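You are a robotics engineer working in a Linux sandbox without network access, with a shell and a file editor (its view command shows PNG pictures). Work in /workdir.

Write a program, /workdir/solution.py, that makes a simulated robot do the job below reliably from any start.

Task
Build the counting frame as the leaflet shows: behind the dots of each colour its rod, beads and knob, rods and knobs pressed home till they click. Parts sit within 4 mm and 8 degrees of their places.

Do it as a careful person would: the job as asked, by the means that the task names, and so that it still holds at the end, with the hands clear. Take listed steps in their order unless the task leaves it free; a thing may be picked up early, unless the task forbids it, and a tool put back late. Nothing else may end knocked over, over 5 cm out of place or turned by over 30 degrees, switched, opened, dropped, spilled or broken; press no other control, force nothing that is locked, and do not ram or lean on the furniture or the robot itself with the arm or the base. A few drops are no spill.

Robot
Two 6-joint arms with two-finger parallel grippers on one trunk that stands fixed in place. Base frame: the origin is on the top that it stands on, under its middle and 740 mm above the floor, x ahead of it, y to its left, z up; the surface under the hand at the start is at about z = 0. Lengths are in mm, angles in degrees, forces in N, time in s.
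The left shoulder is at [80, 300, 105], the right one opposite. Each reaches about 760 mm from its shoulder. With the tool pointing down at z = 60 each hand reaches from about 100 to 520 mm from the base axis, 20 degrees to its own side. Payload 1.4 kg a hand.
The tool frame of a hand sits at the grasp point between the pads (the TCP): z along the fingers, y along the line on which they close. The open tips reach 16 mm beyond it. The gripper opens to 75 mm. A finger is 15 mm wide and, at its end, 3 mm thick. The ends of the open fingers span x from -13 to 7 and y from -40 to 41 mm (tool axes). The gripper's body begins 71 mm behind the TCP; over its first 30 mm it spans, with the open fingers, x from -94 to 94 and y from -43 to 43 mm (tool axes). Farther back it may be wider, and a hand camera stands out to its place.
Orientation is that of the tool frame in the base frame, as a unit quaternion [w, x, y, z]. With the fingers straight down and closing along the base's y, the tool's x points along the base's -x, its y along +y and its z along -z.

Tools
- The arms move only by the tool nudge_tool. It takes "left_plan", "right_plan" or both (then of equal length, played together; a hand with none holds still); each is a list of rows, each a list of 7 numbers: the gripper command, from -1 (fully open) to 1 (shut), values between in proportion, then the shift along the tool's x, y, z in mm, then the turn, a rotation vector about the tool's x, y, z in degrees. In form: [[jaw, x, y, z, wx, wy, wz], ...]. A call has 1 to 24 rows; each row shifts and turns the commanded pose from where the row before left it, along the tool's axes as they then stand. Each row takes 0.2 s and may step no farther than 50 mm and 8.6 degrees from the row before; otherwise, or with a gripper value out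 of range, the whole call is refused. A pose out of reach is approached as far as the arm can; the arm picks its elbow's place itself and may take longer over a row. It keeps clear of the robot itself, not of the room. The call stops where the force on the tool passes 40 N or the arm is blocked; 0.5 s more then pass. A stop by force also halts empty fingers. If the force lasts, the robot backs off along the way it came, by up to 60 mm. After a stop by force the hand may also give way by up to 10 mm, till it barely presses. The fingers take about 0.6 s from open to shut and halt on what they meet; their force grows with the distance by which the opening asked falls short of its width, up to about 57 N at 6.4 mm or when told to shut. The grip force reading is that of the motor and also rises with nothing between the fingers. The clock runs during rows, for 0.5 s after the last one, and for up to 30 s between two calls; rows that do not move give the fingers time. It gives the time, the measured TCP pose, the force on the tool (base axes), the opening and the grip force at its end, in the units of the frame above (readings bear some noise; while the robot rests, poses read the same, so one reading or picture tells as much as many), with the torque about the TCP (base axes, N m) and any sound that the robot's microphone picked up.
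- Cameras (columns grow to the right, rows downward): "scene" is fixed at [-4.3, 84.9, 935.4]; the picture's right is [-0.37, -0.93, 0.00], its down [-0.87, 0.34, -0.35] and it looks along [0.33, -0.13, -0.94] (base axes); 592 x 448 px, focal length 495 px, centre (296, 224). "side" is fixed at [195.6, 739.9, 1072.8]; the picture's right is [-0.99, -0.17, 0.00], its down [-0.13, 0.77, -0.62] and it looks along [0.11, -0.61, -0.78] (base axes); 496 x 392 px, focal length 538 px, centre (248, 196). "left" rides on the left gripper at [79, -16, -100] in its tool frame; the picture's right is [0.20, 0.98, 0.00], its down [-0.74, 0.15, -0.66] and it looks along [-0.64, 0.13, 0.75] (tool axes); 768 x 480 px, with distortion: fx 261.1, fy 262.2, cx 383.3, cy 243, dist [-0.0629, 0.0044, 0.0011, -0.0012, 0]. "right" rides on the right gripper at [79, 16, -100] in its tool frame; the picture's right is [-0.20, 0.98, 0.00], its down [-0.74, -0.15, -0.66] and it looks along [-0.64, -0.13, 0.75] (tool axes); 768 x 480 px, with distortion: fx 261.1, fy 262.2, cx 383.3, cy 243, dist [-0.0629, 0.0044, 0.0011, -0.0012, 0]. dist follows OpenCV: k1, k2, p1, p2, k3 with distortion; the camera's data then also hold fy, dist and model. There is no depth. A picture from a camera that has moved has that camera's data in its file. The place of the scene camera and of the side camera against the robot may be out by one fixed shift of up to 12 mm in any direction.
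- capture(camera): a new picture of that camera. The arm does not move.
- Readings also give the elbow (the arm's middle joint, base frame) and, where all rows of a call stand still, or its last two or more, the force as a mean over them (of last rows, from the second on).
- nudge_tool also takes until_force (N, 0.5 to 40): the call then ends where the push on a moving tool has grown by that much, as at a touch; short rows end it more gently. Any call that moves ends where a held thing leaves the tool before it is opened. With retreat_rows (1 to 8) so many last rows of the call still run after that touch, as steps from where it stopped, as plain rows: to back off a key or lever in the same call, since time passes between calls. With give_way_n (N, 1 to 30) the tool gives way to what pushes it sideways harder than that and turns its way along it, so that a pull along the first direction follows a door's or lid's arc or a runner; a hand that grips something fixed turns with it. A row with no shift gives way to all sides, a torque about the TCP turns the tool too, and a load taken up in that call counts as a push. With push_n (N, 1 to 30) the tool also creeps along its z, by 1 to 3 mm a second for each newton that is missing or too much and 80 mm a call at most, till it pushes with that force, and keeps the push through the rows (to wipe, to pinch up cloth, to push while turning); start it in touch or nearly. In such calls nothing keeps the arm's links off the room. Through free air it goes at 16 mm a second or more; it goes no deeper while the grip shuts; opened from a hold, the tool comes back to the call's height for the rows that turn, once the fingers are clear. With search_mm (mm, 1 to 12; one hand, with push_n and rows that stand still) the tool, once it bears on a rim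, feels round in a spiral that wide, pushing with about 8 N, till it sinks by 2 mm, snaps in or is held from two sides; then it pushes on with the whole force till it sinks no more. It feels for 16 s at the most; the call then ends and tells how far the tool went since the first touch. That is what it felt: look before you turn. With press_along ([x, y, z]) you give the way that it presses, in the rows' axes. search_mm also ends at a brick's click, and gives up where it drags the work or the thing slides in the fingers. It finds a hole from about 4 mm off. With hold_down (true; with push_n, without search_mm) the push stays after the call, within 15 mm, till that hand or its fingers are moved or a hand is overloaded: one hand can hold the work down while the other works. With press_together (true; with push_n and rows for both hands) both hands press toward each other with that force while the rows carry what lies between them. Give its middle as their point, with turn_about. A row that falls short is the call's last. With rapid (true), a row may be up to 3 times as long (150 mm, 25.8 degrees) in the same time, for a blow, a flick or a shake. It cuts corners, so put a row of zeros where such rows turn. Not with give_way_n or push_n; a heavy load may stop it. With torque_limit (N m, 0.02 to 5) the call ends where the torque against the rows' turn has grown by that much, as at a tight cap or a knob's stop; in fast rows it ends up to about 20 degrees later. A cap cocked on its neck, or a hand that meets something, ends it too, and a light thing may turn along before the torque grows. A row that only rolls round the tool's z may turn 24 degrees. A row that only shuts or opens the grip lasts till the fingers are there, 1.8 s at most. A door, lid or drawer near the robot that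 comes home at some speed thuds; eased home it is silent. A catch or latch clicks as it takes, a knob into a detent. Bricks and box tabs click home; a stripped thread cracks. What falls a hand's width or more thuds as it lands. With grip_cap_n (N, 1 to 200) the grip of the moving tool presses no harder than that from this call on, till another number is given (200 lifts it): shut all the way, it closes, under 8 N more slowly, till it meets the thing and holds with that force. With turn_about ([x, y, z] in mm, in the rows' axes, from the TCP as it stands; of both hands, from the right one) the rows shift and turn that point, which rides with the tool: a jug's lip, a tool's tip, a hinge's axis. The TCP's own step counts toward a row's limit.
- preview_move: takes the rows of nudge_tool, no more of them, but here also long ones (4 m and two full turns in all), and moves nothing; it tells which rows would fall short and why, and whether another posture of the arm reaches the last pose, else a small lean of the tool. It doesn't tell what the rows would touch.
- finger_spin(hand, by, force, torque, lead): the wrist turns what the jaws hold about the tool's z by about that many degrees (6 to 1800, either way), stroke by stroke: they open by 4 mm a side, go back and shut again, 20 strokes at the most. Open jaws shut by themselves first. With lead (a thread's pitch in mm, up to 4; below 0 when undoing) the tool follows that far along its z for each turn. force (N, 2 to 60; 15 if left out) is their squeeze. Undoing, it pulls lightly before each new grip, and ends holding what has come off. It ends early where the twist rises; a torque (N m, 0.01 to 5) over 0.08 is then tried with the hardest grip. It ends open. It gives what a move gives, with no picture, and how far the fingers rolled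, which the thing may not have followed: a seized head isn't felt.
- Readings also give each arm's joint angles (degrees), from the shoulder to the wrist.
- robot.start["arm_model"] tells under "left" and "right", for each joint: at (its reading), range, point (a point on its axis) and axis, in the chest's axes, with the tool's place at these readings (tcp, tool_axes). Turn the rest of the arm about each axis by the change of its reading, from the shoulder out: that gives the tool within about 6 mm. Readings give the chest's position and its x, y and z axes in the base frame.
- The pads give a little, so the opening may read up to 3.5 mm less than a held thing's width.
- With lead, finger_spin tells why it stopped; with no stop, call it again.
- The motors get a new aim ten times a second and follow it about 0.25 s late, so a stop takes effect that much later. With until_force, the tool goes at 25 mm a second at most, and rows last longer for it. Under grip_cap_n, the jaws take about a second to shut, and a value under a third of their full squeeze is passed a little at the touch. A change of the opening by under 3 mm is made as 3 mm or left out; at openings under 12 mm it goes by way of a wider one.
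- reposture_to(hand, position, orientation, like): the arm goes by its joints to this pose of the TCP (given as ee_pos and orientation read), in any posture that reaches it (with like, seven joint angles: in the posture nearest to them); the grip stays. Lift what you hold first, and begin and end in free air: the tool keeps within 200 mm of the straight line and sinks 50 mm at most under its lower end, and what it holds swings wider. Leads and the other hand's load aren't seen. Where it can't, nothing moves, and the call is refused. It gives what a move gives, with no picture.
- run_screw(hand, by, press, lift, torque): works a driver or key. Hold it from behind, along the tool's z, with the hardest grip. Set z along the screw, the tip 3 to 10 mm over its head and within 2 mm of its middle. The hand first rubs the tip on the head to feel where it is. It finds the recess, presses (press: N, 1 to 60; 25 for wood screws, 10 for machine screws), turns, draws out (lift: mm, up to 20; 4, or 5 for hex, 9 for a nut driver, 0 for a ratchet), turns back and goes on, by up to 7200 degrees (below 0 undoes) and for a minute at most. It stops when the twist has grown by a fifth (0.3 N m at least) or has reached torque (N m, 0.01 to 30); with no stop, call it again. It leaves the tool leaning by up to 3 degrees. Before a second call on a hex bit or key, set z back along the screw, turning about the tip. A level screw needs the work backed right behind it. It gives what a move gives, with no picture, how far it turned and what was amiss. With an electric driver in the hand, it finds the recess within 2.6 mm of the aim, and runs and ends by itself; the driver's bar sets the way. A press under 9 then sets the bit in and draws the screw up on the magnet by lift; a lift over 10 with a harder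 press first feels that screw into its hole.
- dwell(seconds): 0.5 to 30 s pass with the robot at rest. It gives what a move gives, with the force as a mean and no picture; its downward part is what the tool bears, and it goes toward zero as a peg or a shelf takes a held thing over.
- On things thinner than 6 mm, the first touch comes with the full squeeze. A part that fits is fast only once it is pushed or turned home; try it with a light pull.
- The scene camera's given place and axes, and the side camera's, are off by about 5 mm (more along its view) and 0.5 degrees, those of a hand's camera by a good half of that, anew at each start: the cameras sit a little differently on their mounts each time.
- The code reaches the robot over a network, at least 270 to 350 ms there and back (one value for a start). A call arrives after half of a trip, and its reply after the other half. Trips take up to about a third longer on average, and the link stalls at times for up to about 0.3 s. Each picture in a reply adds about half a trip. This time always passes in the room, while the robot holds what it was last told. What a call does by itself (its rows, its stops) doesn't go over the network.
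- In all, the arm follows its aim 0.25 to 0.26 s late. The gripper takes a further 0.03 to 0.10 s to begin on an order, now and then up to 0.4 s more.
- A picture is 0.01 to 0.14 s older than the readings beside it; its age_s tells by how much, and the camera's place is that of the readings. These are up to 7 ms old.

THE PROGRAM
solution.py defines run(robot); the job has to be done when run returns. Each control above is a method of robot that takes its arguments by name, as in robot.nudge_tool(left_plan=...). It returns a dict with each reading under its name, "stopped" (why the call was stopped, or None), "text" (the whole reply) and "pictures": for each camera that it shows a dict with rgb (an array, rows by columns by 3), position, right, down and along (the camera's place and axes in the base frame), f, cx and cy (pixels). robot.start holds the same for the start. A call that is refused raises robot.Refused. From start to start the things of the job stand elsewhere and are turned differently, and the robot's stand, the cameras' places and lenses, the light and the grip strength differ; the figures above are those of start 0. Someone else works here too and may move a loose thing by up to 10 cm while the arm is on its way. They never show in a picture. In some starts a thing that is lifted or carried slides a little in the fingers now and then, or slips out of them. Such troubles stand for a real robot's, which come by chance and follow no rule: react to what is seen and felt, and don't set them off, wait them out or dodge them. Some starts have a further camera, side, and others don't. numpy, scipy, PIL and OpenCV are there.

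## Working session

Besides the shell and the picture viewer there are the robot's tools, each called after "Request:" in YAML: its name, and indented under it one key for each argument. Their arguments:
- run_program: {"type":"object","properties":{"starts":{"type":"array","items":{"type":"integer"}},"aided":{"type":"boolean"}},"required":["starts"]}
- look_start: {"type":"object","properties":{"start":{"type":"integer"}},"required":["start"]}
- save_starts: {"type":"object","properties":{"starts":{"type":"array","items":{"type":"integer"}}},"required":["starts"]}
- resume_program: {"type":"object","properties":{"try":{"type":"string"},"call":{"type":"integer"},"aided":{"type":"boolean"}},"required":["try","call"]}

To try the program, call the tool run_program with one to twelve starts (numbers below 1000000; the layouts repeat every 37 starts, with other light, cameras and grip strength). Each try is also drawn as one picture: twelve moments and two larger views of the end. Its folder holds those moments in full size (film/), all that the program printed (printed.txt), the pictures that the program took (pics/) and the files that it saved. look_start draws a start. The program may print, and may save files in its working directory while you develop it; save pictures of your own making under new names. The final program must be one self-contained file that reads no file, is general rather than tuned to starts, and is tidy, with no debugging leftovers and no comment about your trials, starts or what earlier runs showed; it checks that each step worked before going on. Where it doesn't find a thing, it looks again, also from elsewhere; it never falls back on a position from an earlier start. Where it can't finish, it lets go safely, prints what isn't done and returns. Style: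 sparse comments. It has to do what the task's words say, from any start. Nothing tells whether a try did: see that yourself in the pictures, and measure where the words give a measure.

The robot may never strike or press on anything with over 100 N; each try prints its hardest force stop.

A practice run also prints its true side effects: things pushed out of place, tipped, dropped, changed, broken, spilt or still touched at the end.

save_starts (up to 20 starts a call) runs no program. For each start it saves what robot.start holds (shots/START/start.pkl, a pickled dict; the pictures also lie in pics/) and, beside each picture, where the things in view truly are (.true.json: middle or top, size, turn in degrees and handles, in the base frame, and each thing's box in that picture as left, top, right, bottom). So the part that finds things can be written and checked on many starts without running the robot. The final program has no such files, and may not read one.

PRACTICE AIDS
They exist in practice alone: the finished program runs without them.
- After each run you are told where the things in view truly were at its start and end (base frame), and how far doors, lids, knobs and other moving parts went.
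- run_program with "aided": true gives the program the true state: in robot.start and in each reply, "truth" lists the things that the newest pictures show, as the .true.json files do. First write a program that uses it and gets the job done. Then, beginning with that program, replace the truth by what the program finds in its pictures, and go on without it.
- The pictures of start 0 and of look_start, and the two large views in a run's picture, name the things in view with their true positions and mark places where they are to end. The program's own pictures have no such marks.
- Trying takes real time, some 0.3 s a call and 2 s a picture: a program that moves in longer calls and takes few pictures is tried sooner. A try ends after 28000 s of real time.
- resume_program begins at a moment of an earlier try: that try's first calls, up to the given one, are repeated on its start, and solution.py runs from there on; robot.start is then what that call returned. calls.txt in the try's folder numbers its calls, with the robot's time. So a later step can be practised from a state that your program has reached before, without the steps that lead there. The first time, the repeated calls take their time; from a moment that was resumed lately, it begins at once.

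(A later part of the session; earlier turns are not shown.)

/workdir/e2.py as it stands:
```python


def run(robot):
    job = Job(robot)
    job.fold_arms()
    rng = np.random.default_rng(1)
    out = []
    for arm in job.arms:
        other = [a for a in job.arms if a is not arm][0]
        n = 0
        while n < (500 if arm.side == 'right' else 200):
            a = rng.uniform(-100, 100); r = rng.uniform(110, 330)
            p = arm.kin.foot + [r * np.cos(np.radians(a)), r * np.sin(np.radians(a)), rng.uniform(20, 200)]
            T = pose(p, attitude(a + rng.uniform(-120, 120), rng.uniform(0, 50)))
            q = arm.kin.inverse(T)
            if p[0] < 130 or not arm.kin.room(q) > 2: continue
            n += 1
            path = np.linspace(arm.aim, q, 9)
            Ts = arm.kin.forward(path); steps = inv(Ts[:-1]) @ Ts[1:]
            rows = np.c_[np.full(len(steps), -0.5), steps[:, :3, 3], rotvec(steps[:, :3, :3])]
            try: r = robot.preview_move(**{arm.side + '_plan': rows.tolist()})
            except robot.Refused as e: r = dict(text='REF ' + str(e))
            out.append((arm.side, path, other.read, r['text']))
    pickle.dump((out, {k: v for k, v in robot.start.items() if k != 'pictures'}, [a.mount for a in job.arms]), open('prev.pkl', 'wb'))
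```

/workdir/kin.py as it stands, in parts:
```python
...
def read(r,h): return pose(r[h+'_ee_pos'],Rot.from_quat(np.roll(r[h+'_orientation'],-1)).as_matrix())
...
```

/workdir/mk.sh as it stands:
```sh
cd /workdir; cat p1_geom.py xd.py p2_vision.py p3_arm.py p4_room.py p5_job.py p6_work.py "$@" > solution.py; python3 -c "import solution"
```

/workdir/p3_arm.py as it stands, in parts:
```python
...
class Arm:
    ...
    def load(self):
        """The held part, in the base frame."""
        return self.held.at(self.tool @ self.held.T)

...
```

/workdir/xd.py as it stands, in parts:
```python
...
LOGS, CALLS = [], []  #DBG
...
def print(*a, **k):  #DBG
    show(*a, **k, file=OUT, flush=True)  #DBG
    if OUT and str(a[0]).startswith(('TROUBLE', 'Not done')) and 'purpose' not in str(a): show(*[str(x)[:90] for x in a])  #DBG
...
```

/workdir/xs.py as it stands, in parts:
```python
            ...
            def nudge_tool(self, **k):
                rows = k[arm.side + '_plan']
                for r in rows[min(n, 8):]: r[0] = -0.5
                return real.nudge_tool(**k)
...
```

```bash
cd /workdir && cat xg.py; cat xl.py | head -40; ls runs | sed 's/_start.*//' | uniq -c | tr '\n' ' '; ls -la --time-style=full-iso xg.py xl.py e.py e1.py e2.py t5[0-5].py; grep -l "GRIP\|PROBE" runs/*/debug.txt runs/*/printed.txt | head -20
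```

```text
def run(robot):
    job = Job(robot)
    rng = np.random.default_rng(int(abs(robot.start['left_ee_pos'][0]) * 10))
    data = []
    try:
        job.insist(job.fold_arms, lambda: None)
        job.insist(job.find_site, lambda: None)
        job.insist(job.survey, job.find_board)
    except Trouble as t:
        show(t); return
    beads = [p for p in job.room.loose if p.kind == 'bead']
    plan = []
    for part in beads:
        best = min(((job.pick_burdens(arm, part) + ((TILTS[:, None] - 15) / 6) ** 2, arm) for arm in job.arms), key=lambda o: o[0].min())
        i, j = np.unravel_index(best[0].argmin(), best[0].shape)
        if best[0].min() < 40: plan.append(Grasp(best[0].min(), best[1], part, attitude(YAWS[j], TILTS[i]), 0.0, None))
    first = int(rng.integers(5))
    for g in sorted(plan, key=lambda g: g.arm.side):
        arm, part = g.arm, g.part
        try:
            job.use(arm); job.reach_for(g)
            rec = []
            pol = 'ABCDE'[(len(data) + first) % 5]
            for k in range(26):
                seq = []
                def grip(*a, **k):
                    t, n = arm.reply['time_s'], len(CALLS)
                    arm.grip(*a, **k)
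                    seq.append((a[0], arm.width, arm.reply[arm.side + '_grasp_force'], arm.reply['time_s'] - t, len(CALLS) - n))
                def ladder(caps, limit, rows):
                    for cap in caps:
                        grip(0, rows, grip_cap_n=cap)
                        if arm.width < limit: break
                if pol == 'A': ladder([1.3, 2, 2.6], 41.4, 8)
                if pol == 'B': grip(44.3, 2, grip_cap_n=1.3); ladder([1.3, 2], 42.3, 5)
                if pol == 'C': grip(44.3, 2, grip_cap_n=1.3); grip(40.3, 5, grip_cap_n=1.3)
                if pol == 'D': ladder([1, 1.5, 2], 42.3, 5)
                if pol == 'E': grip(48.5, 2, grip_cap_n=1.3); ladder([1.3, 2], 42.3, 5)
                rec.append(seq)
                arm.grip(57, 1)
                if sum(min(x[1] for x in s) < 35 for s in rec) > 1: break
            data.append((pol + part.name, part.place, arm.side, rec))
            m = min(x[1] for s in rec for x in s)
            if m < 35: show(pol, part.colour[0], np.round(part.place[:2]).astype(int), m, end='; ')
            arm.glide(shifted(arm.tool, 40 * UP))
        except Trouble as t:
            show('T', str(t)[:30], end='; ')
    pickle.dump(data, open('grips.pkl', 'wb'))
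    for arm in job.arms:
        with contextlib.suppress(Trouble): job.park(arm)
import pickle
np.set_printoptions(precision=2,suppress=True,linewidth=170)
LOG=[]
def snap(a,tag):
    p=a.robot.capture(camera=a.side)['pictures'][a.side];v=View(p);v.T=a.tool@a.lens()
    LOG.append(dict(tag=tag,pic=dict(p,rgb=None,png=cv2.imencode('.png',p['rgb'][...,::-1])[1].tobytes()),T=v.T,tool=a.tool,width=a.width,side=a.side))
    pickle.dump(LOG,open('log.pkl','wb'));return v
def say(a,tag):
    r=a.reply;ex=[l for l in r['text'].split('\n') if not l.startswith(('left_','right_','chest','time_s','left joints','right joints'))]
    print(tag,'p',a.tool[:3,3],'F',a.force,'w',a.width,'g',r[a.side+'_grasp_force'],'lag',a.aim-a.read,r['stopped'] or '',ex or '')
def thing(robot,name,k=0): 
    return [t for t in robot.start['truth'] if t['name']==name][k]
def calib(a,B,shots,n=6):
    rng=np.random.default_rng(0);N=3000
    p=B[:3,3]+rng.uniform([-110,-130,120],[90,130,250],(N,3))
    T=pose(p,attitude(heading(p-a.kin.foot)+rng.uniform(-70,70,N),rng.uniform(-5,40,N)))
    q=a.kin.inverse(T);cam=T@a.lens()
    ok=a.kin.room(q)>8
    for end in (-1,1):
        c=(inv(cam)@B@[end*110,0,36,1])[:,:3];ok&=(abs(c[:,0])<1.1*c[:,2])&(c[:,1]>-.8*c[:,2])&(c[:,1]<.15*c[:,2])
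    d=cam[:,:3,3]-B[:3,3]-36*UP;ok&=d[:,2]>.65*norm(d,axis=1)
    q=q[ok];ch=[q[0]]
    while len(ch)<n: ch.append(q[np.min([norm((q-c)*[2,1,1,1,1,.7],axis=1) for c in ch],0).argmax()])
    pics=[];o=lambda e:board_outline(e,COLOURS);mine=[]
    for c in ch:
        a.follow(c);v=a.look();pics.append(v)
        cl=a.hidden(v);X0=inv(v.T)@B
        X=v.best_of(o,pose([0,0,0],rotation(lattice((8,.8),(8,.8),(3,3))))@X0,cl,4)
        f=v.fit(o,X0,[15]*3+[5]*3,cl,(10,6,4,2,2),X);print(round(f.share,2),end=' ')
        if f.share>.5: shots.append((a,a.read+a.play,f))
    v=View(dict(a.robot.start['pictures'][a.side],rgb=np.mean([v.rgb for v in pics],0)));o=lambda e:finger_outline(a.width);c=v.clear_of([])
    X=v.best_of(o,shifted(inv(a.mount),lattice((12,1.2),(12,1.2),(8,4))),c,1.5)
    f=v.fit(o,inv(a.mount),[3,3,4,.02,.02,.02],c,(5,3,2,2),X);print('mount',inv(f.X)[:3,3]-a.mount[:3,3],f.share);a.mount=inv(f.X)
def find(a,v,o,p,gap=3):
    X0=inv(v.T)@pose(p);cl=a.hidden(v)
    X=v.best_of(o,X0@pose(lattice((10,2),(10,2),(0,1))),cl,gap)
    f=v.fit(o,X0,[6,6,1.5,.3,.3,.01],cl,start=X);return (v.T@f.X),f
def held(a,v,o,H,spread):
    X0=inv(a.lens())@H;cl=a.hidden(v)
    f=v.fit(o,X0,spread,cl,(10,6,4,2,2));return a.lens()@f.X,f
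      1 003       1 004       3 005       1 006       1 007       2 008       2 009       1 010       1 011       1 012       1 013       1 014       1 015       1 016       1 017       2 018       1 019       1 020       3 021       3 022       8 023       1 024      10 025       1 026       1 027       1 028       1 029       8 030       8 031       8 032       6 033       4 034       8 035       8 036       6 037       6 038       4 039       3 040       3 041       6 042       6 043       6 044 -rw-r--r-- 1 agent agent 6773 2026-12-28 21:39:51.031610906 +0000 e.py
-rw-r--r-- 1 agent agent 3415 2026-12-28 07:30:38.721461822 +0000 e1.py
-rw-r--r-- 1 agent agent 1192 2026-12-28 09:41:04.641791907 +0000 e2.py
-rw-r--r-- 1 agent agent 1152 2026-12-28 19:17:36.775250945 +0000 t50.py
-rw-r--r-- 1 agent agent  426 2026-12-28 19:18:01.515251988 +0000 t51.py
-rw-r--r-- 1 agent agent  367 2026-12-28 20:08:07.031378756 +0000 t52.py
-rw-r--r-- 1 agent agent  463 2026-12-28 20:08:07.087378758 +0000 t53.py
-rw-r--r-- 1 agent agent  612 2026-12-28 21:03:29.243518881 +0000 t54.py
-rw-r--r-- 1 agent agent  466 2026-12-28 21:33:01.303403003 +0000 t55.py
-rw-r--r-- 1 agent agent 2508 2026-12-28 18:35:37.494349253 +0000 xg.py
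-rw-r--r-- 1 agent agent 5705 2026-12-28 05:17:34.221125049 +0000 xl.py
```

```bash
cd /workdir && ls runs/*/grips.pkl; cat t50.py t51.py; python3 - <<'EOF'
import pickle,glob,numpy as np,collections
np.set_printoptions(precision=1,suppress=True,linewidth=200)
R=collections.defaultdict(list)
for f in sorted(glob.glob('runs/*/grips.pkl')):
    for name,place,side,rec in pickle.load(open(f,'rb')):
        for k,seq in enumerate(rec): R[f[5:8],name[0]].append((k,seq))
for key,L in sorted(R.items()):
    w=np.array([s[-1][1] for k,s in L]);g=np.array([s[-1][2] for k,s in L])
    print(key,len(L),[x[0] for x in L[0][1]],'w',np.percentile(w,[0,1,10,50,90,99,100]),'g',np.percentile(g,[0,1,10,50,90,99,100]))
EOF
```

```text
runs/033_start11/grips.pkl
runs/033_start12/grips.pkl
runs/033_start14/grips.pkl
runs/033_start16/grips.pkl
runs/033_start19/grips.pkl
runs/033_start20/grips.pkl
runs/034_start12/grips.pkl
runs/034_start14/grips.pkl
runs/034_start16/grips.pkl
runs/034_start19/grips.pkl
runs/037_start10/grips.pkl
runs/037_start12/grips.pkl
runs/037_start14/grips.pkl
runs/037_start16/grips.pkl
runs/037_start20/grips.pkl
runs/037_start26/grips.pkl
import pickle,glob,sys,numpy as np
np.set_printoptions(precision=1,suppress=True,linewidth=200)
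R=[]
for d in sorted(glob.glob('runs/03[56]_start*/log.pkl')):
    L=pickle.load(open(d,'rb'));C=pickle.load(open(d.replace('log.pkl','calls.pkl'),'rb'))
    cur=[]
    for e in L+[dict(tag='part')]:
        if e['tag'].startswith('held') and ' bead' in e['tag']: cur.append(e)
        elif e['tag'].startswith('part') and cur:
            o=[x['held'][:3,3]-x['more']['taken'][:3,3] for x in cur]
            t0=cur[0]['time'];t1=cur[min(1,len(cur)-1)]['time']
            F=np.mean([c[4] for c in C if t0<=c[0]<=t1 and c[2]==0])
            R.append((d[5:16],cur[0]['width'],F,o[0],o[min(1,len(o)-1)]-o[0],o[min(2,len(o)-1)]-o[0],len(o),t0));cur=[]
W=np.array([r[1] for r in R]);D=np.array([r[4] for r in R]);O=np.array([r[3] for r in R])
for a,b in ((30,38),(38,39.7),(39.7,40.3),(40.3,40.9),(40.9,46)):
    m=(W>=a)&(W<b);print(a,b,m.sum(),'F',np.mean([r[2] for r,k in zip(R,m) if k]).round(1),'lift',O[m].mean(0),O[m].std(0),'travel',D[m].mean(0),D[m].std(0))
for r in R:
    if np.linalg.norm(r[4])>2.2 or r[6]<3 or np.linalg.norm(r[3])>4: print(*r)
import pickle,glob,sys,numpy as np,collections
run=int(sys.argv[1])
for p in sys.argv[2]:
  print(p)
  for f in sorted(glob.glob(f'runs/{run:03d}_start*/grips.pkl')):
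    s=int(f.split('start')[1].split('/')[0])
    for name,place,side,rec in pickle.load(open(f,'rb')):
        if name[0]==p: print(s,side[0],' '.join('%.0f/%.0f'%([x for x in q if x[0]<43][0][1]*10-400,[x for x in q if x[0]<43][0][2]*10) for q in rec[:17]))Traceback (most recent call last):
  File "<stdin>", line 8, in <module>
IndexError: tuple index out of range
```

```bash
cd /workdir && python3 - <<'EOF'
import pickle,glob,numpy as np,collections
np.set_printoptions(precision=1,suppress=True,linewidth=200)
R=collections.defaultdict(list)
for f in sorted(glob.glob('runs/*/grips.pkl')):
    D=pickle.load(open(f,'rb'))
    if f.endswith(('t11/grips.pkl','034_start12/grips.pkl','037_start12/grips.pkl')): print(f,str(D[0])[:600])
    if '037' not in f: continue
    for name,place,side,rec in D:
        for k,seq in enumerate(rec): R[f[5:8],name[0]].append((k,seq))
for key,L in sorted(R.items()):
    w=np.array([s[-1][1] for k,s in L]);g=np.array([s[-1][2] for k,s in L])
    print(key,len(L),[x[0] for x in L[0][1]],'w',np.percentile(w,[0,1,10,50,90,99,100]),'g',np.percentile(g,[0,1,10,50,90,99,100]))
EOF
python3 t51.py 37 BC
```

```text
runs/033_start11/grips.pkl ('red bead', array([286.6,  72.9,  23.4]), 'left', [[(57.0, 57.1), (40.3, 2.4)], [(53.10840156346364, 53.3), (40.1, 2.5)], [(57.80902672304512, 58.1), (42.2, 0.4), (42.2, 1.9)], [(51.23189802611576, 51.4), (40.3, 2.6)], [(57.342107418776884, 57.4), (42.0, 1.5), (42.0, 2.1)], [(56.13849521743861, 55.9), (39.6, 3.1)], [(57.89856747223587, 57.6), (42.2, 1.4), (42.2, 1.8)], [(54.63368424914769, 54.2), (41.8, 1.3), (41.8, 1.7)], [(56.69808426707852, 56.6), (40.3, 2.6)], [(56.44630552606375, 56.4), (40.1, 2.7)]])
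runs/034_start12/grips.pkl ('Agreen bead', array([394.5, 148.6,  19.7]), 'left', [[(57.0, 57.1), (39.3, 2.1), (39.3, 2.3)], [(56.89921572604726, 56.4), (38.6, 2.0), (38.6, 2.6)], [(54.97265688941788, 54.5), (38.0, 3.2), (38.0, 2.8)], [(52.436004711400855, 52.8), (38.3, 2.4), (38.3, 2.2)], [(53.507247415880315, 53.1), (38.9, 2.0), (38.9, 2.5)], [(54.86734312025034, 54.8), (43.2, 1.8), (43.2, 1.8)], [(53.908420115115455, 54.1), (43.2, 1.1), (43.2, 1.5)], [(57.1030107074772, 57.4), (42.6, 1.7), (42.6, 2.2)], [(52.64576651461598, 52.8), (41.9, 1.9), (41.9, 2.3)], [(56.109076661188205, 56.1), (41.6, 2.2), (41.2, 1.8)], [(56.
runs/037_start12/grips.pkl ('Egreen bead', array([269.3, 151.9,  23.1]), 'left', [[(48.5, 46.9, 0.0, 2.0999999999999943, 1), (0, 38.9, 1.7, 2.0999999999999943, 1)], [(48.5, 46.9, 0.1, 1.5999999999999943, 1), (0, 39.3, 1.8, 2.0999999999999943, 1)], [(48.5, 47.5, 0.0, 1.700000000000017, 1), (0, 41.6, 1.8, 2.0, 1)], [(48.5, 47.5, 0.0, 1.5, 1), (0, 43.9, 2.1, 2.0000000000000284, 1), (0, 38.9, 2.5, 1.8999999999999773, 1)], [(48.5, 46.9, 0.0, 1.6000000000000227, 1), (0, 43.2, 0.9, 2.099999999999966, 1), (0, 34.6, 4.9, 2.5, 1)], [(48.5, 46.5, 0.0, 2.400000000000034, 1), (0, 40.6, 2.7, 2.3999999999999773, 1)], [(48.5, 46.5, 0.1
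('037', 'A') 312 [0] w [33.6 36.2 37.4 40.5 42.2 43.  43.3] g [ 0.4  0.7  1.5  2.6  4.   6.5 21.4]
('037', 'B') 312 [44.3, 0] w [35.1 36.3 38.3 40.2 41.7 42.9 44. ] g [ 0.4  0.7  1.1  2.   3.  10.4 16.5]
('037', 'C') 312 [44.3, 40.3] w [38.2 38.5 39.  40.2 42.5 44.6 44.6] g [0.  0.  0.4 1.5 3.2 4.  4.3]
('037', 'D') 260 [0] w [35.6 37.3 38.9 41.3 43.8 44.6 44.8] g [ 0.3  0.5  1.1  1.8  3.1  4.4 15.7]
('037', 'E') 286 [48.5, 0] w [34.6 36.8 38.4 40.6 43.2 44.5 44.9] g [ 0.1  0.7  1.2  2.   3.5 15.3 17.7]
B
10 l 3/15 26/6 -32/50 0/20 10/10 -10/21 -10/21 0/13 -22/32 -10/24 -6/17 6/11 -16/18 29/21 3/16 16/20 0/20
10 l -6/19 -3/26 -10/31 -6/22 0/20 -3/26 -42/32 -22/165 3/16 6/14 -6/18 6/18 6/14 0/14 -35/36 -22/165 -35/31
12 l 3/21 6/18 -24/40 -7/22 -7/28 -7/23 -11/27 -7/24 6/19 9/15 -20/32 6/23 9/16 -11/29 -24/38 3/20 -17/111
12 r 3/14 -1/15 -7/18 6/10 -1/15 -7/19 29/13 3/9 16/20 19/21 -1/16 3/16 26/9 3/16 26/11 3/7 6/17
14 l 2/22 -2/15 -2/21 13/10 25/12 45/10 -2/14 41/9 29/10 -2/21 41/11 37/10 -18/21 17/11 10/18 25/13 10/19
14 r -10/25 25/27 2/31 6/22 -14/31 -2/19 2/23 6/28 21/28 6/20 10/21 -14/25 2/19 6/20 10/18 -6/13 10/23
16 l -10/32 -2/22 2/20 -49/5 2/9 6/11 6/7 2/15 2/19 6/13 -2/20 2/12 6/17 6/11 2/13 2/17 6/15
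16 l 25/19 -14/26 -2/28 13/28 6/17 -18/29 29/23 21/15 10/16 13/34 17/28 2/26 10/23 -14/28 -6/20 2/24 -10/27
20 l 40/16 40/9 -12/23 20/15 -12/18 -15/21 28/24 0/7 -12/22 -15/22 18/9 -15/18 5/10 10/24 25/16 -15/20 10/22
20 l -8/27 25/11 40/15 38/16 40/6 8/10 40/9 42/16 -8/16 -8/20 -2/10 -15/20 -5/16 -2/16 10/21 5/21 28/10
26 l 2/16 16/13 -19/28 -8/18 -1/16 -12/25 -1/16 -5/13 -15/20 9/35 6/30 20/16 6/33 20/23 16/27 13/23 -5/25
26 l -5/8 9/24 -12/22 2/23 16/19 13/19 6/21 -8/25 6/27 -5/20 2/24 16/20 9/17 -12/21 -12/23 -12/23 2/31
C
10 l 42/22 6/0 -3/7 6/1 0/17 -13/18 -3/7 6/1 -10/18 -6/13 -10/32 -13/36 6/1 6/0 6/0 -6/40 -10/29
10 l 6/22 0/22 -6/24 -13/25 10/11 10/16 -6/24 10/14 -6/26 -13/34 -6/24 6/11 3/7 -6/6 -13/15 -3/2 -3/5
12 r 42/8 42/4 46/15 46/9 39/10 39/16 42/12 42/6 46/3 46/8 39/11 39/13 42/16 46/8 46/8 46/6 39/13
12 r 3/18 12/15 6/22 -1/18 3/12 -4/21 9/13 3/24 3/19 6/18 -1/19 -4/19 9/14 3/22 6/15 3/3 3/4
14 l 6/13 10/9 -2/9 -6/17 10/32 25/27 -10/37 17/30 2/32 10/33 13/39 10/32 6/33 2/32 6/35 -2/32 13/27
14 r 6/16 -2/19 -2/20 -14/28 -10/24 -2/22 2/18 -2/19 6/12 10/15 2/9 2/13 6/5 6/9 6/9 10/2 -18/12
16 l -2/21 2/23 10/14 6/14 -6/23 6/13 6/21 2/25 -10/28 2/19 10/14 -14/26 10/15 10/7 2/13 29/20 13/15
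16 l -10/36 6/16 25/11 2/27 25/10 2/12 2/14 6/9 6/13 -2/7 2/10 2/3 6/5 -2/21 -2/12 6/14 -2/7
20 l -5/22 -2/20 8/13 22/7 8/12 -8/32 0/8 0/11 -8/6 5/3 -15/9 5/5 -2/8 -2/11 0/5 0/11 2/9
20 r -12/30 0/20 -10/27 2/21 -5/22 -5/22 -15/25 8/15 -10/19 -10/15 -5/20 5/21 0/29 -15/24 0/26 -5/25 10/26
26 l -1/8 2/15 -15/9 9/17 6/0 -1/15 -12/18 2/26 6/25 9/4 2/29 -12/20 9/0 -5/35 -1/28 9/2 9/0
26 l -1/14 13/10 -5/18 -5/21 -5/23 27/13 2/16 6/17 6/18 -1/9 2/18 16/13 2/30 16/15 9/34 16/23 2/40
```

```bash
cd /workdir && grep -n "grip" e1.py e2.py explib.py | head -20; for d in bak/*; do echo $d; grep -h -A12 "def shut" $d/p6_work.py 2>/dev/null | head -16; done | head -90; grep -l "cap" runs/00[3-9]*/printed.txt runs/01*/printed.txt | head; cat runs/037_start10/printed.txt | head -20
```

```text
explib.py:43:        print(tag,T[:3,3],'err',T[:3,3]-C[:3,3],torv(T[:3,:3]@C[:3,:3].T),'F',s.r[h+'_force'],s.r[h+'_grip_width'],s.r[h+'_grasp_force'])
bak/b24
bak/b29
bak/b31
bak/b32
bak/b35
bak/b37
bak/b42
    def shut(self, arm, part):
        """Shut the fingers. On a bead they begin anew and at its very skin each time, lest the grip overshoot."""
        if part.kind != "bead":
            return arm.grip(0, 8, grip_cap_n=200)
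        for tries, cap in enumerate(SQUEEZES):
            if tries:
                arm.grip(OPENING["bead"], 1)
            arm.grip(2 * BEAD_RADIUS - 0.7, 2, grip_cap_n=SQUEEZES[0])
            arm.grip(0, grip_cap_n=cap)
            say(arm, '  cap %.1f' % cap)  #DBG
            if arm.width < 2 * BEAD_RADIUS - (3.7 if tries < 3 else 2.7):
                return

bak/b43
    def shut(self, arm, part):
        """Shut the fingers. On a bead they begin anew and at its very skin each time, lest the grip overshoot."""
        if part.kind != "bead":
            return arm.grip(0, 8, grip_cap_n=200)
        for tries, cap in enumerate(SQUEEZES):
            if tries:
                arm.grip(OPENING["bead"], 1)
            arm.grip(2 * BEAD_RADIUS - 0.7, 2, grip_cap_n=SQUEEZES[0])
            arm.grip(0, grip_cap_n=cap)
            say(arm, '  cap %.1f' % cap)  #DBG
            if arm.width < 2 * BEAD_RADIUS - (3.7 if tries < 3 else 2.7):
                return

bak/p1_geom.py
bak/p2_vision.py
bak/p3_arm.py
bak/p4_room.py
bak/p5_job.py
bak/p6_work.py
bak/solution_023.py
A b [196 112] 33.6; 
```

```bash
cd /workdir && python3 - <<'EOF'
import pickle,glob,numpy as np,collections
np.set_printoptions(precision=1,suppress=True,linewidth=200)
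R=collections.defaultdict(list)
for f in sorted(glob.glob('runs/037*/grips.pkl')):
    for name,place,side,rec in pickle.load(open(f,'rb')):
        for k,seq in enumerate(rec):
            if name[0] in 'BC': R[name[0]].append((seq[0][1],)+seq[1][1:4])
for p,L in R.items():
    L=np.array(L);print(p)
    for a,b in ((0,1.85),(1.85,2.05),(2.05,2.25),(2.25,2.45),(2.45,2.65),(2.65,9)):
        m=(L[:,3]>=a)&(L[:,3]<b)
        if m.any(): print(a,b,m.sum(),np.percentile(L[m,1],[0,10,50,90,100]),np.percentile(L[m,2],[0,10,50,90,100]))
    print(np.histogram(L[:,1],np.arange(35,46,.5))[0]);print(np.percentile(L[:,0],[0,10,50,90,100]))
EOF
head -c 1500 runs/004*/printed.txt; head -c 1500 runs/005_start0/printed.txt
```

```text
B
0 1.85 34 [38.5 38.9 42.5 44.  44. ] [0.6 0.9 1.6 2.6 3.1]
1.85 2.05 153 [36.5 38.8 40.5 42.5 44.5] [0.7 1.1 1.9 2.8 3.8]
2.05 2.25 99 [38.2 38.8 40.3 41.6 42.9] [0.6 1.3 2.1 2.7 3.5]
2.25 2.45 19 [35.1 37.4 38.8 40.6 41.6] [ 0.5  1.7  2.5  4.4 11.1]
2.45 2.65 7 [35.8 36.2 37.8 39.4 40. ] [ 1.3  1.5  3.2 16.5 16.5]
[ 1  1  0  3  0  6 12 30 30 29 52 53 35 13  8 28  0  2  8  1  0]
[42.2 42.6 44.1 44.6 45.1]
C
0 1.85 79 [38.5 39.4 40.5 44.2 44.6] [0.  0.6 1.1 2.9 3.7]
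1.85 2.05 93 [38.5 39.4 40.6 42.4 44.6] [0.  0.2 1.5 3.4 4.3]
2.05 2.25 22 [38.5 39.  40.  41.  41.3] [0.  0.1 1.9 3.5 3.9]
2.25 2.45 4 [38.2 38.4 39.  40.2 40.6] [0.6 0.8 1.5 2.8 3.2]
2.45 2.65 3 [38.6 39.1 41.  41.2 41.2] [0.6 0.8 1.5 2.5 2.7]
2.65 9 111 [38.5 39.  40.2 40.6 41. ] [0.  0.5 1.8 2.5 3.7]
[ 0  0  0  0  0  0  1 23 33 57 58 67 35  4  1  8  0  6 10  9  0]
[42.  42.6 44.1 44.8 45.1]
 [ 418.5 -298.4  269.1] err [ 0.92  1.6  -5.99] [0.19 1.41 0.17] F [-0.9, 0.1, -4.0] 75.0 0.1
 [297.3 435.3 298.4] err [ 1.19 -0.94 -2.42] [-0.18  0.74  0.04] F [2.0, -0.5, -1.9] 75.0 0.0
no ik [  48.11  -21.87  105.72   -7.79   82.73 -126.28]
no ik [  50.17   -2.28   85.45   -7.06   84.72 -126.78]
-x [333.8 -19.6 516.8] err [ 3.8   0.4  -3.19] [-0.21  0.73 -0.46] F [2.1, 1.1, 4.2] 0.0 39.8
-x [377.8  49.9 543.1] err [-1.56 -2.21  1.58] [ 0.68 -0.11  0.14] F [-2.8, -4.4, -7.2] 74.8 0.1
-y [332.2 -18.2 518.8] err [ 2.2  1.8 -1.2] [-0.41  0.06 -0.4 ] F [1.5, 1.3, 3.7] 0.0 43.9
-y [377.7  50.4 541.8] err [-1.66 -1.71  0.29] [ 0.39 -0.12  0.2 ] F [-2.7, -2.9, -5.8] 75.0 0.0
 [377.6  50.5 542.1] err [-1.76 -1.61  0.59] [ 0.39 -0.12  0.2 ] F [-3.3, -3.9, -5.5] 75.0 0.0
 [377.5  50.3 543.2] err [-1.86 -1.81  1.69] [ 0.31 -0.2  -0.12] F [-1.1, -2.4, -4.4] 55.9 0.1
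 [377.9  50.7 543.4] err [-1.46 -1.41  1.89] [ 0.32 -0.2   0.08] F [-2.9, -1.8, -5.8] 37.9 0.1
 [377.9  50.6 543.5] err [-1.46 -1.51  1.99] [ 0.32 -0.2   0.08] F [-1.6, -2.0, -3.8] 19.1 0.1
 [378.   50.4 543.5] err [-1.36 -1.71  1.99] [ 0.32 -0.2   0.08] F [-2.5, -2.0, -3.1] 0.0 43.9
```

```bash
cd /workdir && python3 - <<'EOF'
s=open('xg.py').read()
i=s.index("            pol = 'ABCDE'"); j=s.index("                rec.append(seq)")
s=s[:i]+"""            pol = dict(red='S', yellow='P', green='Q', blue='R')[part.colour]
            for k in range(18):
                seq = []
                def grip(*a, **k):
                    t, n = arm.reply['time_s'], len(CALLS)
                    arm.grip(*a, **k)
                    seq.append((a[0], arm.width, arm.reply[arm.side + '_grasp_force'], arm.reply['time_s'] - t, len(CALLS) - n))
                if pol == 'S': grip(44.3, 2, grip_cap_n=200); grip(37.5, 5)
                if pol == 'P': grip(44.3, 2, grip_cap_n=200); grip(39.3, 5)
                if pol == 'Q': grip(44.3, 2, grip_cap_n=1.3); grip(39.0, 5, grip_cap_n=1.3)
                if pol == 'R': grip(44.3, 2, grip_cap_n=4); grip(39.5, 5, grip_cap_n=4)
                if k % 3 == 0: grip(arm.opening, 3)
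"""+s[j:]
open('xg2.py','w').write(s)
EOF
sh mk.sh xg2.py
```

```text
(no output)
```

Request:
run_program:
  starts: [10,12,14,16,20,26]
  aided: true

```text
start 10: the program ran to its end; ended at 1224 s after 655 calls; force stops 0; side effects: count bead red1 broken; count bead blue2 broken; count bead blue3 broken; count bead blue4 broken; count bead green3 is still touched; count bead blue3 is still touched; picture: runs/045_start10/film.png
truly, at the start (base frame, mm): counting frame base middle [363.0, -129.0, 18.0], turned 88.0 degrees; red dough bead middle [359.0, 191.0, 22.0], turned 89.0 degrees; yellow dough bead middle [189.0, -367.0, 22.0], turned 137.0 degrees; yellow dough bead middle [213.0, 191.0, 22.0], turned -83.0 degrees; green dough bead middle [287.0, 188.0, 22.0], turned -177.0 degrees; green dough bead middle [434.0, 188.0, 22.0], turned -36.0 degrees; green dough bead middle [193.0, -446.0, 22.0], turned 106.0 degrees; blue dough bead middle [208.0, 108.0, 22.0], turned -130.0 degrees; blue dough bead middle [286.0, 105.0, 22.0], turned 11.0 degrees; blue dough bead middle [430.0, 106.0, 22.0], turned 152.0 degrees; blue dough bead middle [357.0, 108.0, 22.0], turned -67.0 degrees; red rod middle [402.0, -431.0, 43.0], turned -90.0 degrees; red knob middle [265.0, -447.0, 20.0], turned -90.0 degrees; yellow rod middle [402.0, -335.0, 60.0], turned -90.0 degrees; yellow knob middle [332.0, -367.0, 20.0], turned -90.0 degrees; green rod middle [402.0, -479.0, 77.0], turned -90.0 degrees
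truly, at the end (base frame, mm): counting frame base middle [363.0, -129.0, 18.0], turned 88.0 degrees; red dough bead middle [343.0, 166.0, 22.0], turned 85.0 degrees; yellow dough bead middle [189.0, -368.0, 22.0], turned 133.0 degrees; yellow dough bead middle [213.0, 191.0, 22.0], turned -78.0 degrees; green dough bead middle [287.0, 187.0, 22.0], turned -168.0 degrees; green dough bead middle [435.0, 188.0, 22.0], turned -30.0 degrees; green dough bead middle [307.0, -308.0, 436.0], turned -161.0 degrees; blue dough bead middle [208.0, 109.0, 22.0], turned -129.0 degrees; blue dough bead middle [287.0, 105.0, 22.0], turned 4.0 degrees; blue dough bead middle [327.0, 286.0, 430.0], turned 152.0 degrees; blue dough bead middle [357.0, 109.0, 22.0], turned -73.0 degrees; red rod middle [402.0, -431.0, 43.0], turned -90.0 degrees; red knob middle [265.0, -447.0, 20.0], turned -90.0 degrees; yellow rod middle [402.0, -335.0, 60.0], turned -90.0 degrees; yellow knob middle [332.0, -367.0, 20.0], turned -90.0 degrees; green rod middle [402.0, -479.0, 77.0], turned -90.0 degrees
T the left arm was stopped: stop; T the left arm was stopped: stop; T the left arm was stopped: stop; T the right arm was stopped: sto;

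start 12: the program ran to its end; ended at 1519 s after 783 calls; force stops 0; side effects: count bead red1 broken; count bead yellow1 broken; count bead yellow2 broken; count bead green2 broken; count bead blue1 broken; count bead blue2 broken; picture: runs/045_start12/film.png
truly, at the start (base frame, mm): counting frame base middle [268.0, -151.0, 18.0], turned -159.0 degrees; red dough bead middle [314.0, 146.0, 22.0], turned 96.0 degrees; yellow dough bead middle [271.0, -346.0, 22.0], turned 133.0 degrees; yellow dough bead middle [169.0, 128.0, 22.0], turned -76.0 degrees; green dough bead middle [243.0, 134.0, 22.0], turned -170.0 degrees; green dough bead middle [389.0, 152.0, 22.0], turned -29.0 degrees; green dough bead middle [270.0, -425.0, 22.0], turned 102.0 degrees; blue dough bead middle [174.0, 45.0, 22.0], turned -123.0 degrees; blue dough bead middle [252.0, 51.0, 22.0], turned 18.0 degrees; blue dough bead middle [395.0, 71.0, 22.0], turned 159.0 degrees; blue dough bead middle [322.0, 63.0, 22.0], turned -60.0 degrees; red rod middle [479.0, -423.0, 43.0], turned -94.0 degrees; red knob middle [342.0, -431.0, 20.0], turned -94.0 degrees; yellow rod middle [485.0, -327.0, 60.0], turned -94.0 degrees; yellow knob middle [413.0, -355.0, 20.0], turned -94.0 degrees; green rod middle [476.0, -471.0, 77.0], turned -94.0 degrees
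truly, at the end (base frame, mm): counting frame base middle [268.0, -151.0, 18.0], turned -159.0 degrees; red dough bead middle [302.0, 119.0, 22.0], turned 94.0 degrees; yellow dough bead middle [272.0, -345.0, 22.0], turned 138.0 degrees; yellow dough bead middle [168.0, 128.0, 22.0], turned -83.0 degrees; green dough bead middle [241.0, 134.0, 22.0], turned -170.0 degrees; green dough bead middle [389.0, 153.0, 22.0], turned -34.0 degrees; green dough bead middle [270.0, -425.0, 22.0], turned 106.0 degrees; blue dough bead middle [173.0, 46.0, 22.0], turned -116.0 degrees; blue dough bead middle [252.0, 51.0, 22.0], turned 17.0 degrees; blue dough bead middle [395.0, 71.0, 22.0], turned 157.0 degrees; blue dough bead middle [321.0, 63.0, 22.0], turned -55.0 degrees; red rod middle [479.0, -423.0, 43.0], turned -94.0 degrees; red knob middle [342.0, -431.0, 20.0], turned -94.0 degrees; yellow rod middle [485.0, -327.0, 60.0], turned -94.0 degrees; yellow knob middle [413.0, -355.0, 20.0], turned -94.0 degrees; green rod middle [476.0, -471.0, 77.0], turned -94.0 degrees

start 14: the program ran to its end; ended at 1516 s after 795 calls; force stops 0; side effects: count bead red1 broken; count bead yellow1 broken; count bead yellow2 broken; count bead green2 broken; count bead blue1 broken; count bead blue2 broken; picture: runs/045_start14/film.png
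truly, at the start (base frame, mm): counting frame base middle [273.0, -15.0, 18.0], turned -169.0 degrees; red dough bead middle [387.0, 297.0, 22.0], turned 90.0 degrees; yellow dough bead middle [212.0, -287.0, 22.0], turned 137.0 degrees; yellow dough bead middle [241.0, 295.0, 22.0], turned -82.0 degrees; green dough bead middle [315.0, 293.0, 22.0], turned -176.0 degrees; green dough bead middle [462.0, 294.0, 22.0], turned -35.0 degrees; green dough bead middle [216.0, -366.0, 22.0], turned 106.0 degrees; blue dough bead middle [237.0, 213.0, 22.0], turned -129.0 degrees; blue dough bead middle [315.0, 210.0, 22.0], turned 12.0 degrees; blue dough bead middle [459.0, 213.0, 22.0], turned 153.0 degrees; blue dough bead middle [385.0, 214.0, 22.0], turned -66.0 degrees; red rod middle [425.0, -353.0, 43.0], turned -90.0 degrees; red knob middle [288.0, -368.0, 20.0], turned -90.0 degrees; yellow rod middle [425.0, -257.0, 60.0], turned -90.0 degrees; yellow knob middle [355.0, -288.0, 20.0], turned -90.0 degrees; green rod middle [425.0, -399.0, 77.0], turned -90.0 degrees
truly, at the end (base frame, mm): counting frame base middle [273.0, -15.0, 18.0], turned -169.0 degrees; red dough bead middle [388.0, 296.0, 22.0], turned 89.0 degrees; yellow dough bead middle [213.0, -288.0, 22.0], turned 135.0 degrees; yellow dough bead middle [241.0, 295.0, 22.0], turned -75.0 degrees; green dough bead middle [315.0, 293.0, 22.0], turned -175.0 degrees; green dough bead middle [463.0, 293.0, 22.0], turned -43.0 degrees; green dough bead middle [216.0, -365.0, 22.0], turned 95.0 degrees; blue dough bead middle [236.0, 211.0, 22.0], turned -129.0 degrees; blue dough bead middle [315.0, 208.0, 22.0], turned 14.0 degrees; blue dough bead middle [459.0, 213.0, 22.0], turned 156.0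 degrees; blue dough bead middle [386.0, 214.0, 22.0], turned -56.0 degrees; red rod middle [425.0, -353.0, 43.0], turned -90.0 degrees; red knob middle [288.0, -368.0, 20.0], turned -90.0 degrees; yellow rod middle [426.0, -257.0, 60.0], turned -90.0 degrees; yellow knob middle [355.0, -288.0, 20.0], turned -90.0 degrees; green rod middle [425.0, -401.0, 77.0], turned -90.0 degrees

start 16: the program ran to its end; ended at 1421 s after 779 calls; force stops 0; side effects: count bead red1 broken; count bead yellow1 broken; count bead yellow2 broken; count bead green2 broken; count bead green3 broken; count bead blue1 broken; picture: runs/045_start16/film.png
truly, at the start (base frame, mm): counting frame base middle [226.0, -38.0, 18.0], turned -22.0 degrees; red dough bead middle [359.0, 271.0, 22.0], turned 80.0 degrees; yellow dough bead middle [182.0, -288.0, 22.0], turned 139.0 degrees; yellow dough bead middle [214.0, 294.0, 22.0], turned -92.0 degrees; green dough bead middle [286.0, 279.0, 22.0], turned 174.0 degrees; green dough bead middle [432.0, 255.0, 22.0], turned -45.0 degrees; green dough bead middle [189.0, -367.0, 22.0], turned 108.0 degrees; blue dough bead middle [196.0, 214.0, 22.0], turned -139.0 degrees; blue dough bead middle [272.0, 197.0, 22.0], turned 2.0 degrees; blue dough bead middle [415.0, 176.0, 22.0], turned 143.0 degrees; blue dough bead middle [343.0, 189.0, 22.0], turned -76.0 degrees; red rod middle [397.0, -344.0, 43.0], turned -88.0 degrees; red knob middle [261.0, -365.0, 20.0], turned -88.0 degrees; yellow rod middle [394.0, -248.0, 60.0], turned -88.0 degrees; yellow knob middle [325.0, -283.0, 20.0], turned -88.0 degrees; green rod middle [399.0, -392.0, 77.0], turned -88.0 degrees
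truly, at the end (base frame, mm): counting frame base middle [226.0, -38.0, 18.0], turned -22.0 degrees; red dough bead middle [359.0, 270.0, 22.0], turned 81.0 degrees; yellow dough bead middle [182.0, -289.0, 22.0], turned 134.0 degrees; yellow dough bead middle [215.0, 294.0, 22.0], turned -85.0 degrees; green dough bead middle [286.0, 278.0, 22.0], turned 166.0 degrees; green dough bead middle [432.0, 254.0, 22.0], turned -48.0 degrees; green dough bead middle [189.0, -366.0, 22.0], turned 108.0 degrees; blue dough bead middle [196.0, 214.0, 22.0], turned -144.0 degrees; blue dough bead middle [272.0, 197.0, 22.0], turned 3.0 degrees; blue dough bead middle [415.0, 176.0, 22.0], turned 145.0 degrees; blue dough bead middle [343.0, 189.0, 22.0], turned -67.0 degrees; red rod middle [397.0, -344.0, 43.0], turned -88.0 degrees; red knob middle [261.0, -365.0, 20.0], turned -88.0 degrees; yellow rod middle [394.0, -248.0, 60.0], turned -88.0 degrees; yellow knob middle [325.0, -283.0, 20.0], turned -88.0 degrees; green rod middle [399.0, -392.0, 77.0], turned -88.0 degrees

start 20: the program ran to its end; ended at 1415 s after 761 calls; force stops 0; side effects: count bead yellow1 broken; count bead yellow2 broken; count bead blue1 broken; count bead blue2 broken; count bead blue3 broken; count bead blue4 broken; picture: runs/045_start20/film.png
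truly, at the start (base frame, mm): counting frame base middle [345.0, -37.0, 18.0], turned 132.0 degrees; red dough bead middle [397.0, 280.0, 22.0], turned 93.0 degrees; yellow dough bead middle [267.0, -272.0, 22.0], turned 134.0 degrees; yellow dough bead middle [251.0, 271.0, 22.0], turned -79.0 degrees; green dough bead middle [325.0, 273.0, 22.0], turned -173.0 degrees; green dough bead middle [472.0, 282.0, 22.0], turned -32.0 degrees; green dough bead middle [266.0, -351.0, 22.0], turned 103.0 degrees; blue dough bead middle [251.0, 189.0, 22.0], turned -126.0 degrees; blue dough bead middle [329.0, 190.0, 22.0], turned 15.0 degrees; blue dough bead middle [473.0, 200.0, 22.0], turned 156.0 degrees; blue dough bead middle [400.0, 197.0, 22.0], turned -63.0 degrees; red rod middle [476.0, -348.0, 43.0], turned -93.0 degrees; red knob middle [338.0, -356.0, 20.0], turned -93.0 degrees; yellow rod middle [481.0, -252.0, 60.0], turned -93.0 degrees; yellow knob middle [409.0, -280.0, 20.0], turned -93.0 degrees; green knob middle [344.0, -280.0, 20.0], turned -93.0 degrees
truly, at the end (base frame, mm): counting frame base middle [345.0, -37.0, 18.0], turned 132.0 degrees; red dough bead middle [398.0, 280.0, 22.0], turned 96.0 degrees; yellow dough bead middle [266.0, -274.0, 22.0], turned 131.0 degrees; yellow dough bead middle [251.0, 272.0, 22.0], turned -85.0 degrees; green dough bead middle [325.0, 273.0, 22.0], turned -175.0 degrees; green dough bead middle [473.0, 283.0, 22.0], turned -37.0 degrees; green dough bead middle [323.0, -302.0, 438.0], turned 116.0 degrees; blue dough bead middle [251.0, 190.0, 22.0], turned -131.0 degrees; blue dough bead middle [330.0, 190.0, 22.0], turned 21.0 degrees; blue dough bead middle [473.0, 200.0, 22.0], turned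 155.0 degrees; blue dough bead middle [399.0, 197.0, 22.0], turned -65.0 degrees; red rod middle [476.0, -348.0, 43.0], turned -93.0 degrees; red knob middle [338.0, -357.0, 20.0], turned -93.0 degrees; yellow rod middle [481.0, -252.0, 60.0], turned -93.0 degrees; yellow knob middle [409.0, -280.0, 20.0], turned -93.0 degrees; green rod middle [473.0, -396.0, 77.0], turned -93.0 degrees
T the left arm was stopped: stop; T the right arm was stopped: sto;

start 26: the program ran to its end; ended at 1456 s after 765 calls; force stops 0; side effects: count bead red1 broken; count bead yellow1 broken; count bead yellow2 broken; count bead green2 broken; count bead green3 broken; count bead blue1 broken; picture: runs/045_start26/film.png
truly, at the start (base frame, mm): counting frame base middle [245.0, -51.0, 18.0], turned -135.0 degrees; red dough bead middle [334.0, 279.0, 22.0], turned 96.0 degrees; yellow dough bead middle [275.0, -265.0, 22.0], turned 137.0 degrees; yellow dough bead middle [188.0, 263.0, 22.0], turned -76.0 degrees; green dough bead middle [262.0, 268.0, 22.0], turned -170.0 degrees; green dough bead middle [409.0, 284.0, 22.0], turned -29.0 degrees; green dough bead middle [279.0, -344.0, 22.0], turned 106.0 degrees; blue dough bead middle [192.0, 180.0, 22.0], turned -123.0 degrees; blue dough bead middle [270.0, 185.0, 22.0], turned 18.0 degrees; blue dough bead middle [413.0, 202.0, 22.0], turned 159.0 degrees; blue dough bead middle [340.0, 196.0, 22.0], turned -60.0 degrees; red rod middle [488.0, -329.0, 43.0], turned -90.0 degrees; red knob middle [351.0, -345.0, 20.0], turned -90.0 degrees; yellow rod middle [488.0, -233.0, 60.0], turned -90.0 degrees; yellow knob middle [418.0, -265.0, 20.0], turned -90.0 degrees; green knob middle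 [353.0, -268.0, 20.0], turned -90.0 degrees
truly, at the end (base frame, mm): counting frame base middle [245.0, -51.0, 18.0], turned -135.0 degrees; red dough bead middle [334.0, 278.0, 22.0], turned 105.0 degrees; yellow dough bead middle [276.0, -267.0, 22.0], turned 145.0 degrees; yellow dough bead middle [187.0, 266.0, 22.0], turned -84.0 degrees; green dough bead middle [262.0, 268.0, 22.0], turned -164.0 degrees; green dough bead middle [409.0, 284.0, 22.0], turned -30.0 degrees; green dough bead middle [280.0, -344.0, 22.0], turned 101.0 degrees; blue dough bead middle [192.0, 180.0, 22.0], turned -116.0 degrees; blue dough bead middle [270.0, 185.0, 22.0], turned 16.0 degrees; blue dough bead middle [413.0, 203.0, 22.0], turned 156.0 degrees; blue dough bead middle [341.0, 198.0, 22.0], turned -64.0 degrees; red rod middle [488.0, -329.0, 43.0], turned -90.0 degrees; red knob middle [351.0, -345.0, 20.0], turned -90.0 degrees; yellow rod middle [488.0, -233.0, 60.0], turned -90.0 degrees; yellow knob middle [418.0, -265.0, 20.0], turned -90.0 degrees; green rod middle [488.0, -377.0, 77.0], turned -90.0 degrees
T the left arm was stopped: stop;
```

```bash
cd /workdir && python3 - <<'EOF'
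import pickle,glob,numpy as np,collections
np.set_printoptions(precision=1,suppress=True,linewidth=200)
for p in 'QR':
  print(p)
  for f in sorted(glob.glob('runs/045*/grips.pkl')):
    s=int(f.split('start')[1].split('/')[0])
    for name,place,side,rec in pickle.load(open(f,'rb')):
        if name[0]==p and (p=='Q' or s in (12,16)): print(s,side[0],place[:2].astype(int),' '.join('%.0f/%.0f%s'%(q[1][1]*10-400,q[1][2]*10,'*'*(q[1][4]>1)) for q in rec))
for p in 'P':
  for f in sorted(glob.glob('runs/045*/grips.pkl'))[:2]:
    for name,place,side,rec in pickle.load(open(f,'rb')):
        if name[0]==p: print(p,' '.join('%.0f/%.0f'%(q[1][1]*10-400,q[1][2]*10) for q in rec))
EOF
```

```text
Q
10 l [269 198] 3/18 -19/33* -6/27 19/11 -16/31* -19/31* 3/15 -6/24 6/13 0/19 -19/30* -22/26* 3/13 3/16 -26/34* 6/16 3/18 6/17
10 l [416 205] 38/11 -6/19 -6/25* -3/18 38/16 42/8 42/14 45/10 6/13 -6/25 26/17 38/12 42/15 42/13 26/13 38/14 22/13 6/13
12 l [393 148] -11/26* 9/11 -4/21 -14/25* -11/2* -17/18 -24/19 -11/11 -20/14 -17/18 -7/7 -24/19 -20/16 -20/14 -27/11 -24/16 -4/1 -4/1
12 r [248 130] 46/15 46/10 49/3 39/13 19/10 -11/31* 3/21 3/19 -11/31* -1/19 39/2 3/19 46/7 46/7 49/8 49/13 -20/36* 39/8
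12 r [ 269 -427] -11/23* -11/24* 3/16 6/17 9/24 22/14 29/19 12/14 29/15 -14/20* 9/17 -14/22* -7/21 6/19 29/18 3/21 9/26 -14/26*
14 l [324 291] 41/15 41/14 45/18 25/15 37/9 41/13 45/15 45/12 49/10 41/11 41/7 45/16 45/10 41/16 41/9 45/8 25/15 41/11
14 l [471 291] -6/24 -14/26* -6/22 2/11 -14/3* -14/3* -10/7* -6/8* -6/7* -14/4* -22/12 -22/3 -6/11* -6/2 -6/6* -26/11 -6/1 -26/5
14 r [ 218 -370] 6/17 -14/28* -14/25* -6/26 10/10 -14/17* 2/12 -2/18 -14/27* -14/28* -10/19* -22/27* 2/12 -10/17* -10/14* -18/22* -18/34* 17/19
16 l [271 279] 25/12 -6/23 25/5 -6/28 -6/27 21/10 45/10 25/12 6/19 10/13 10/12 13/21 -2/25 13/9 -2/21 10/16 13/12 -10/24*
16 l [417 258] -6/26 37/14 21/13 25/11 37/10 41/14 41/13 45/8 25/7 2/27 45/9 45/13 37/8 41/16 41/14 -10/13* 2/9 -6/15
16 r [ 181 -367] 2/18 -2/27 -26/49* -22/49* -10/36* 10/14 -6/12* -6/8 -6/4* -26/15 -14/8 -22/7 -18/10 -6/4 -6/2 -14/9 -22/8 -22/13
20 l [457 286] 5/18 -5/24 0/18 -10/22* -18/30* -20/32* -10/23* -10/30* -2/18 12/15 -5/22 -12/27* -10/28* 0/22 2/17 -8/20 5/13 -22/30*
26 l [260 265] 2/18 -12/25* 2/6 -5/17 -12/21* -15/24* 6/5 -12/19* 23/31 27/22 23/22 16/26 13/30 9/29 23/24 9/28 -26/29* -1/31
26 l [407 279] -5/25 -5/20 -5/21* -12/25* 2/17 -12/4* -26/9* -15/9* -8/2* -5/9* -8/8* -26/10* -22/12 -19/12 -8/7* -5/3 -22/16 -5/9*
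26 r [ 270 -347] 6/16 -5/25 -5/19 -19/34* -12/6* -29/9 -26/9 -26/11 -22/10 -8/0 -12/8* -22/11 -19/8 -8/6* -8/1 -8/6 -15/6* -22/8
R
12 l [327  58] -1/3* 6/2 -4/8 -20/9 -20/8 -1/2 -1/1 -1/0 -17/17 -7/6 3/1 -4/1 -4/1 -4/1 6/1 6/0 -4/1 -4/0
12 l [399  66] -7/24* -7/22* -1/2* -1/7 -1/8 -4/7* -20/9 -17/13 -1/7 -17/6 -1/10 -20/7 -1/9 -4/5* -20/10 -1/6 -1/6 -4/9
12 r [178  44] -1/17 -7/9* -14/6 -14/0 6/0 -4/7 -1/6 -4/0 -1/4 -1/4 -20/12 -1/0 -17/6 -7/3 -14/3 -4/5 -4/5 -20/6
12 r [256  50] -1/5* -4/1 6/0 6/2 -4/7 -1/8 -11/5 6/2 6/1 6/2 -4/0 -1/8 -1/6 6/1 -4/7 -1/2 -1/6 6/0
16 l [402 178] -2/14* -6/28 -10/27 -22/19 -10/39 -18/30 2/34 -14/36 -14/39 2/36 -10/34 -14/35 6/40 2/36 -10/42 -14/32 6/37 -14/41
16 l [329 192] -2/27 -14/37* -10/38* -10/32* 52/1* 2/26 -10/30* -14/34* -6/26* -6/34* -10/27* -2/23* -2/23 -6/25* -6/28* -6/24* -10/28* -18/35*
16 l [260 199] -6/2* -6/13* -22/11 -18/9 -6/8* -22/16 -6/5* -6/9* -22/9 -10/6 -18/8 -18/6 -2/4 -22/15 -18/9 -6/3* -14/16 -18/14
16 l [182 214] -2/18 -6/22* -2/1* -18/38* 6/33 2/39 10/32 -2/31 2/31 -6/31 10/29 -14/39 2/37 2/26 6/33 2/34 -18/36* -18/33*
P -13/26 -19/34 -19/26 -6/17 -22/31 -13/26 -22/31 -6/23 -3/19 -16/25 -3/15 -13/18 -16/28 -6/21 -3/23 -16/21 -22/31 -19/28
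P -4/14 6/4 3/2 -11/10 -7/7 -7/9 -4/5 3/0 -7/7 -7/5 -4/4 -4/10 -4/2 -4/1 -4/2 -4/1 -4/0 -4/0
P -24/36 -17/33 -1/0 -7/8 -20/21 -11/8 -7/11 -7/8 -20/12 -7/5 -7/7 -17/14 -7/7 -4/4 -11/13 -7/6 -7/14 -7/7
```

```bash
cd /workdir && cat > solution.py <<'EOF'
import numpy as np
def run(robot):
    T=[robot.start['time_s']]
    def go(ws,move=False,**k):
        rows=[[1-w/37.5,0,0,(0.02*(-1)**i if move else 0),0,0,0] for i,w in enumerate(ws)]
        r=robot.nudge_tool(left_plan=rows,**k);dt=r['time_s']-T[0];T[0]=r['time_s']
        return '%.1f/%.1f%s(%.1f)'%(r['left_grip_width'],r['left_grasp_force'],'*' if r['stopped'] else '',dt)
    for cap in (200,1.3):
        print('cap',cap)
        for _ in range(3):
            go([57],grip_cap_n=cap);print('3.1',*[go([w]) for w in np.arange(49.5,33,-3.1)])
        for _ in range(2):
            go([57]);print('1.0',*[go([w]) for w in np.arange(48,38,-1.)])
        for _ in range(2):
            go([57]);print('2.0',*[go([w]) for w in np.arange(48,34,-2.)])
        out=[]
        for end in np.arange(46,37.9,-1.):
            go([57]);go([48]);out.append(go(np.arange(47.5,end-.1,-.5),True))
        print('ramp',*out)
    for cap in (1,1.3,3,7):
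        out=[]
        for n in (1,1,2,2,3,4):
            go([60],grip_cap_n=200);out.append(go([0]*n,True,grip_cap_n=cap)+'>'+go([0],True)[:4])
        print('shut',cap,*out)
EOF
```

```text
(no output)
```

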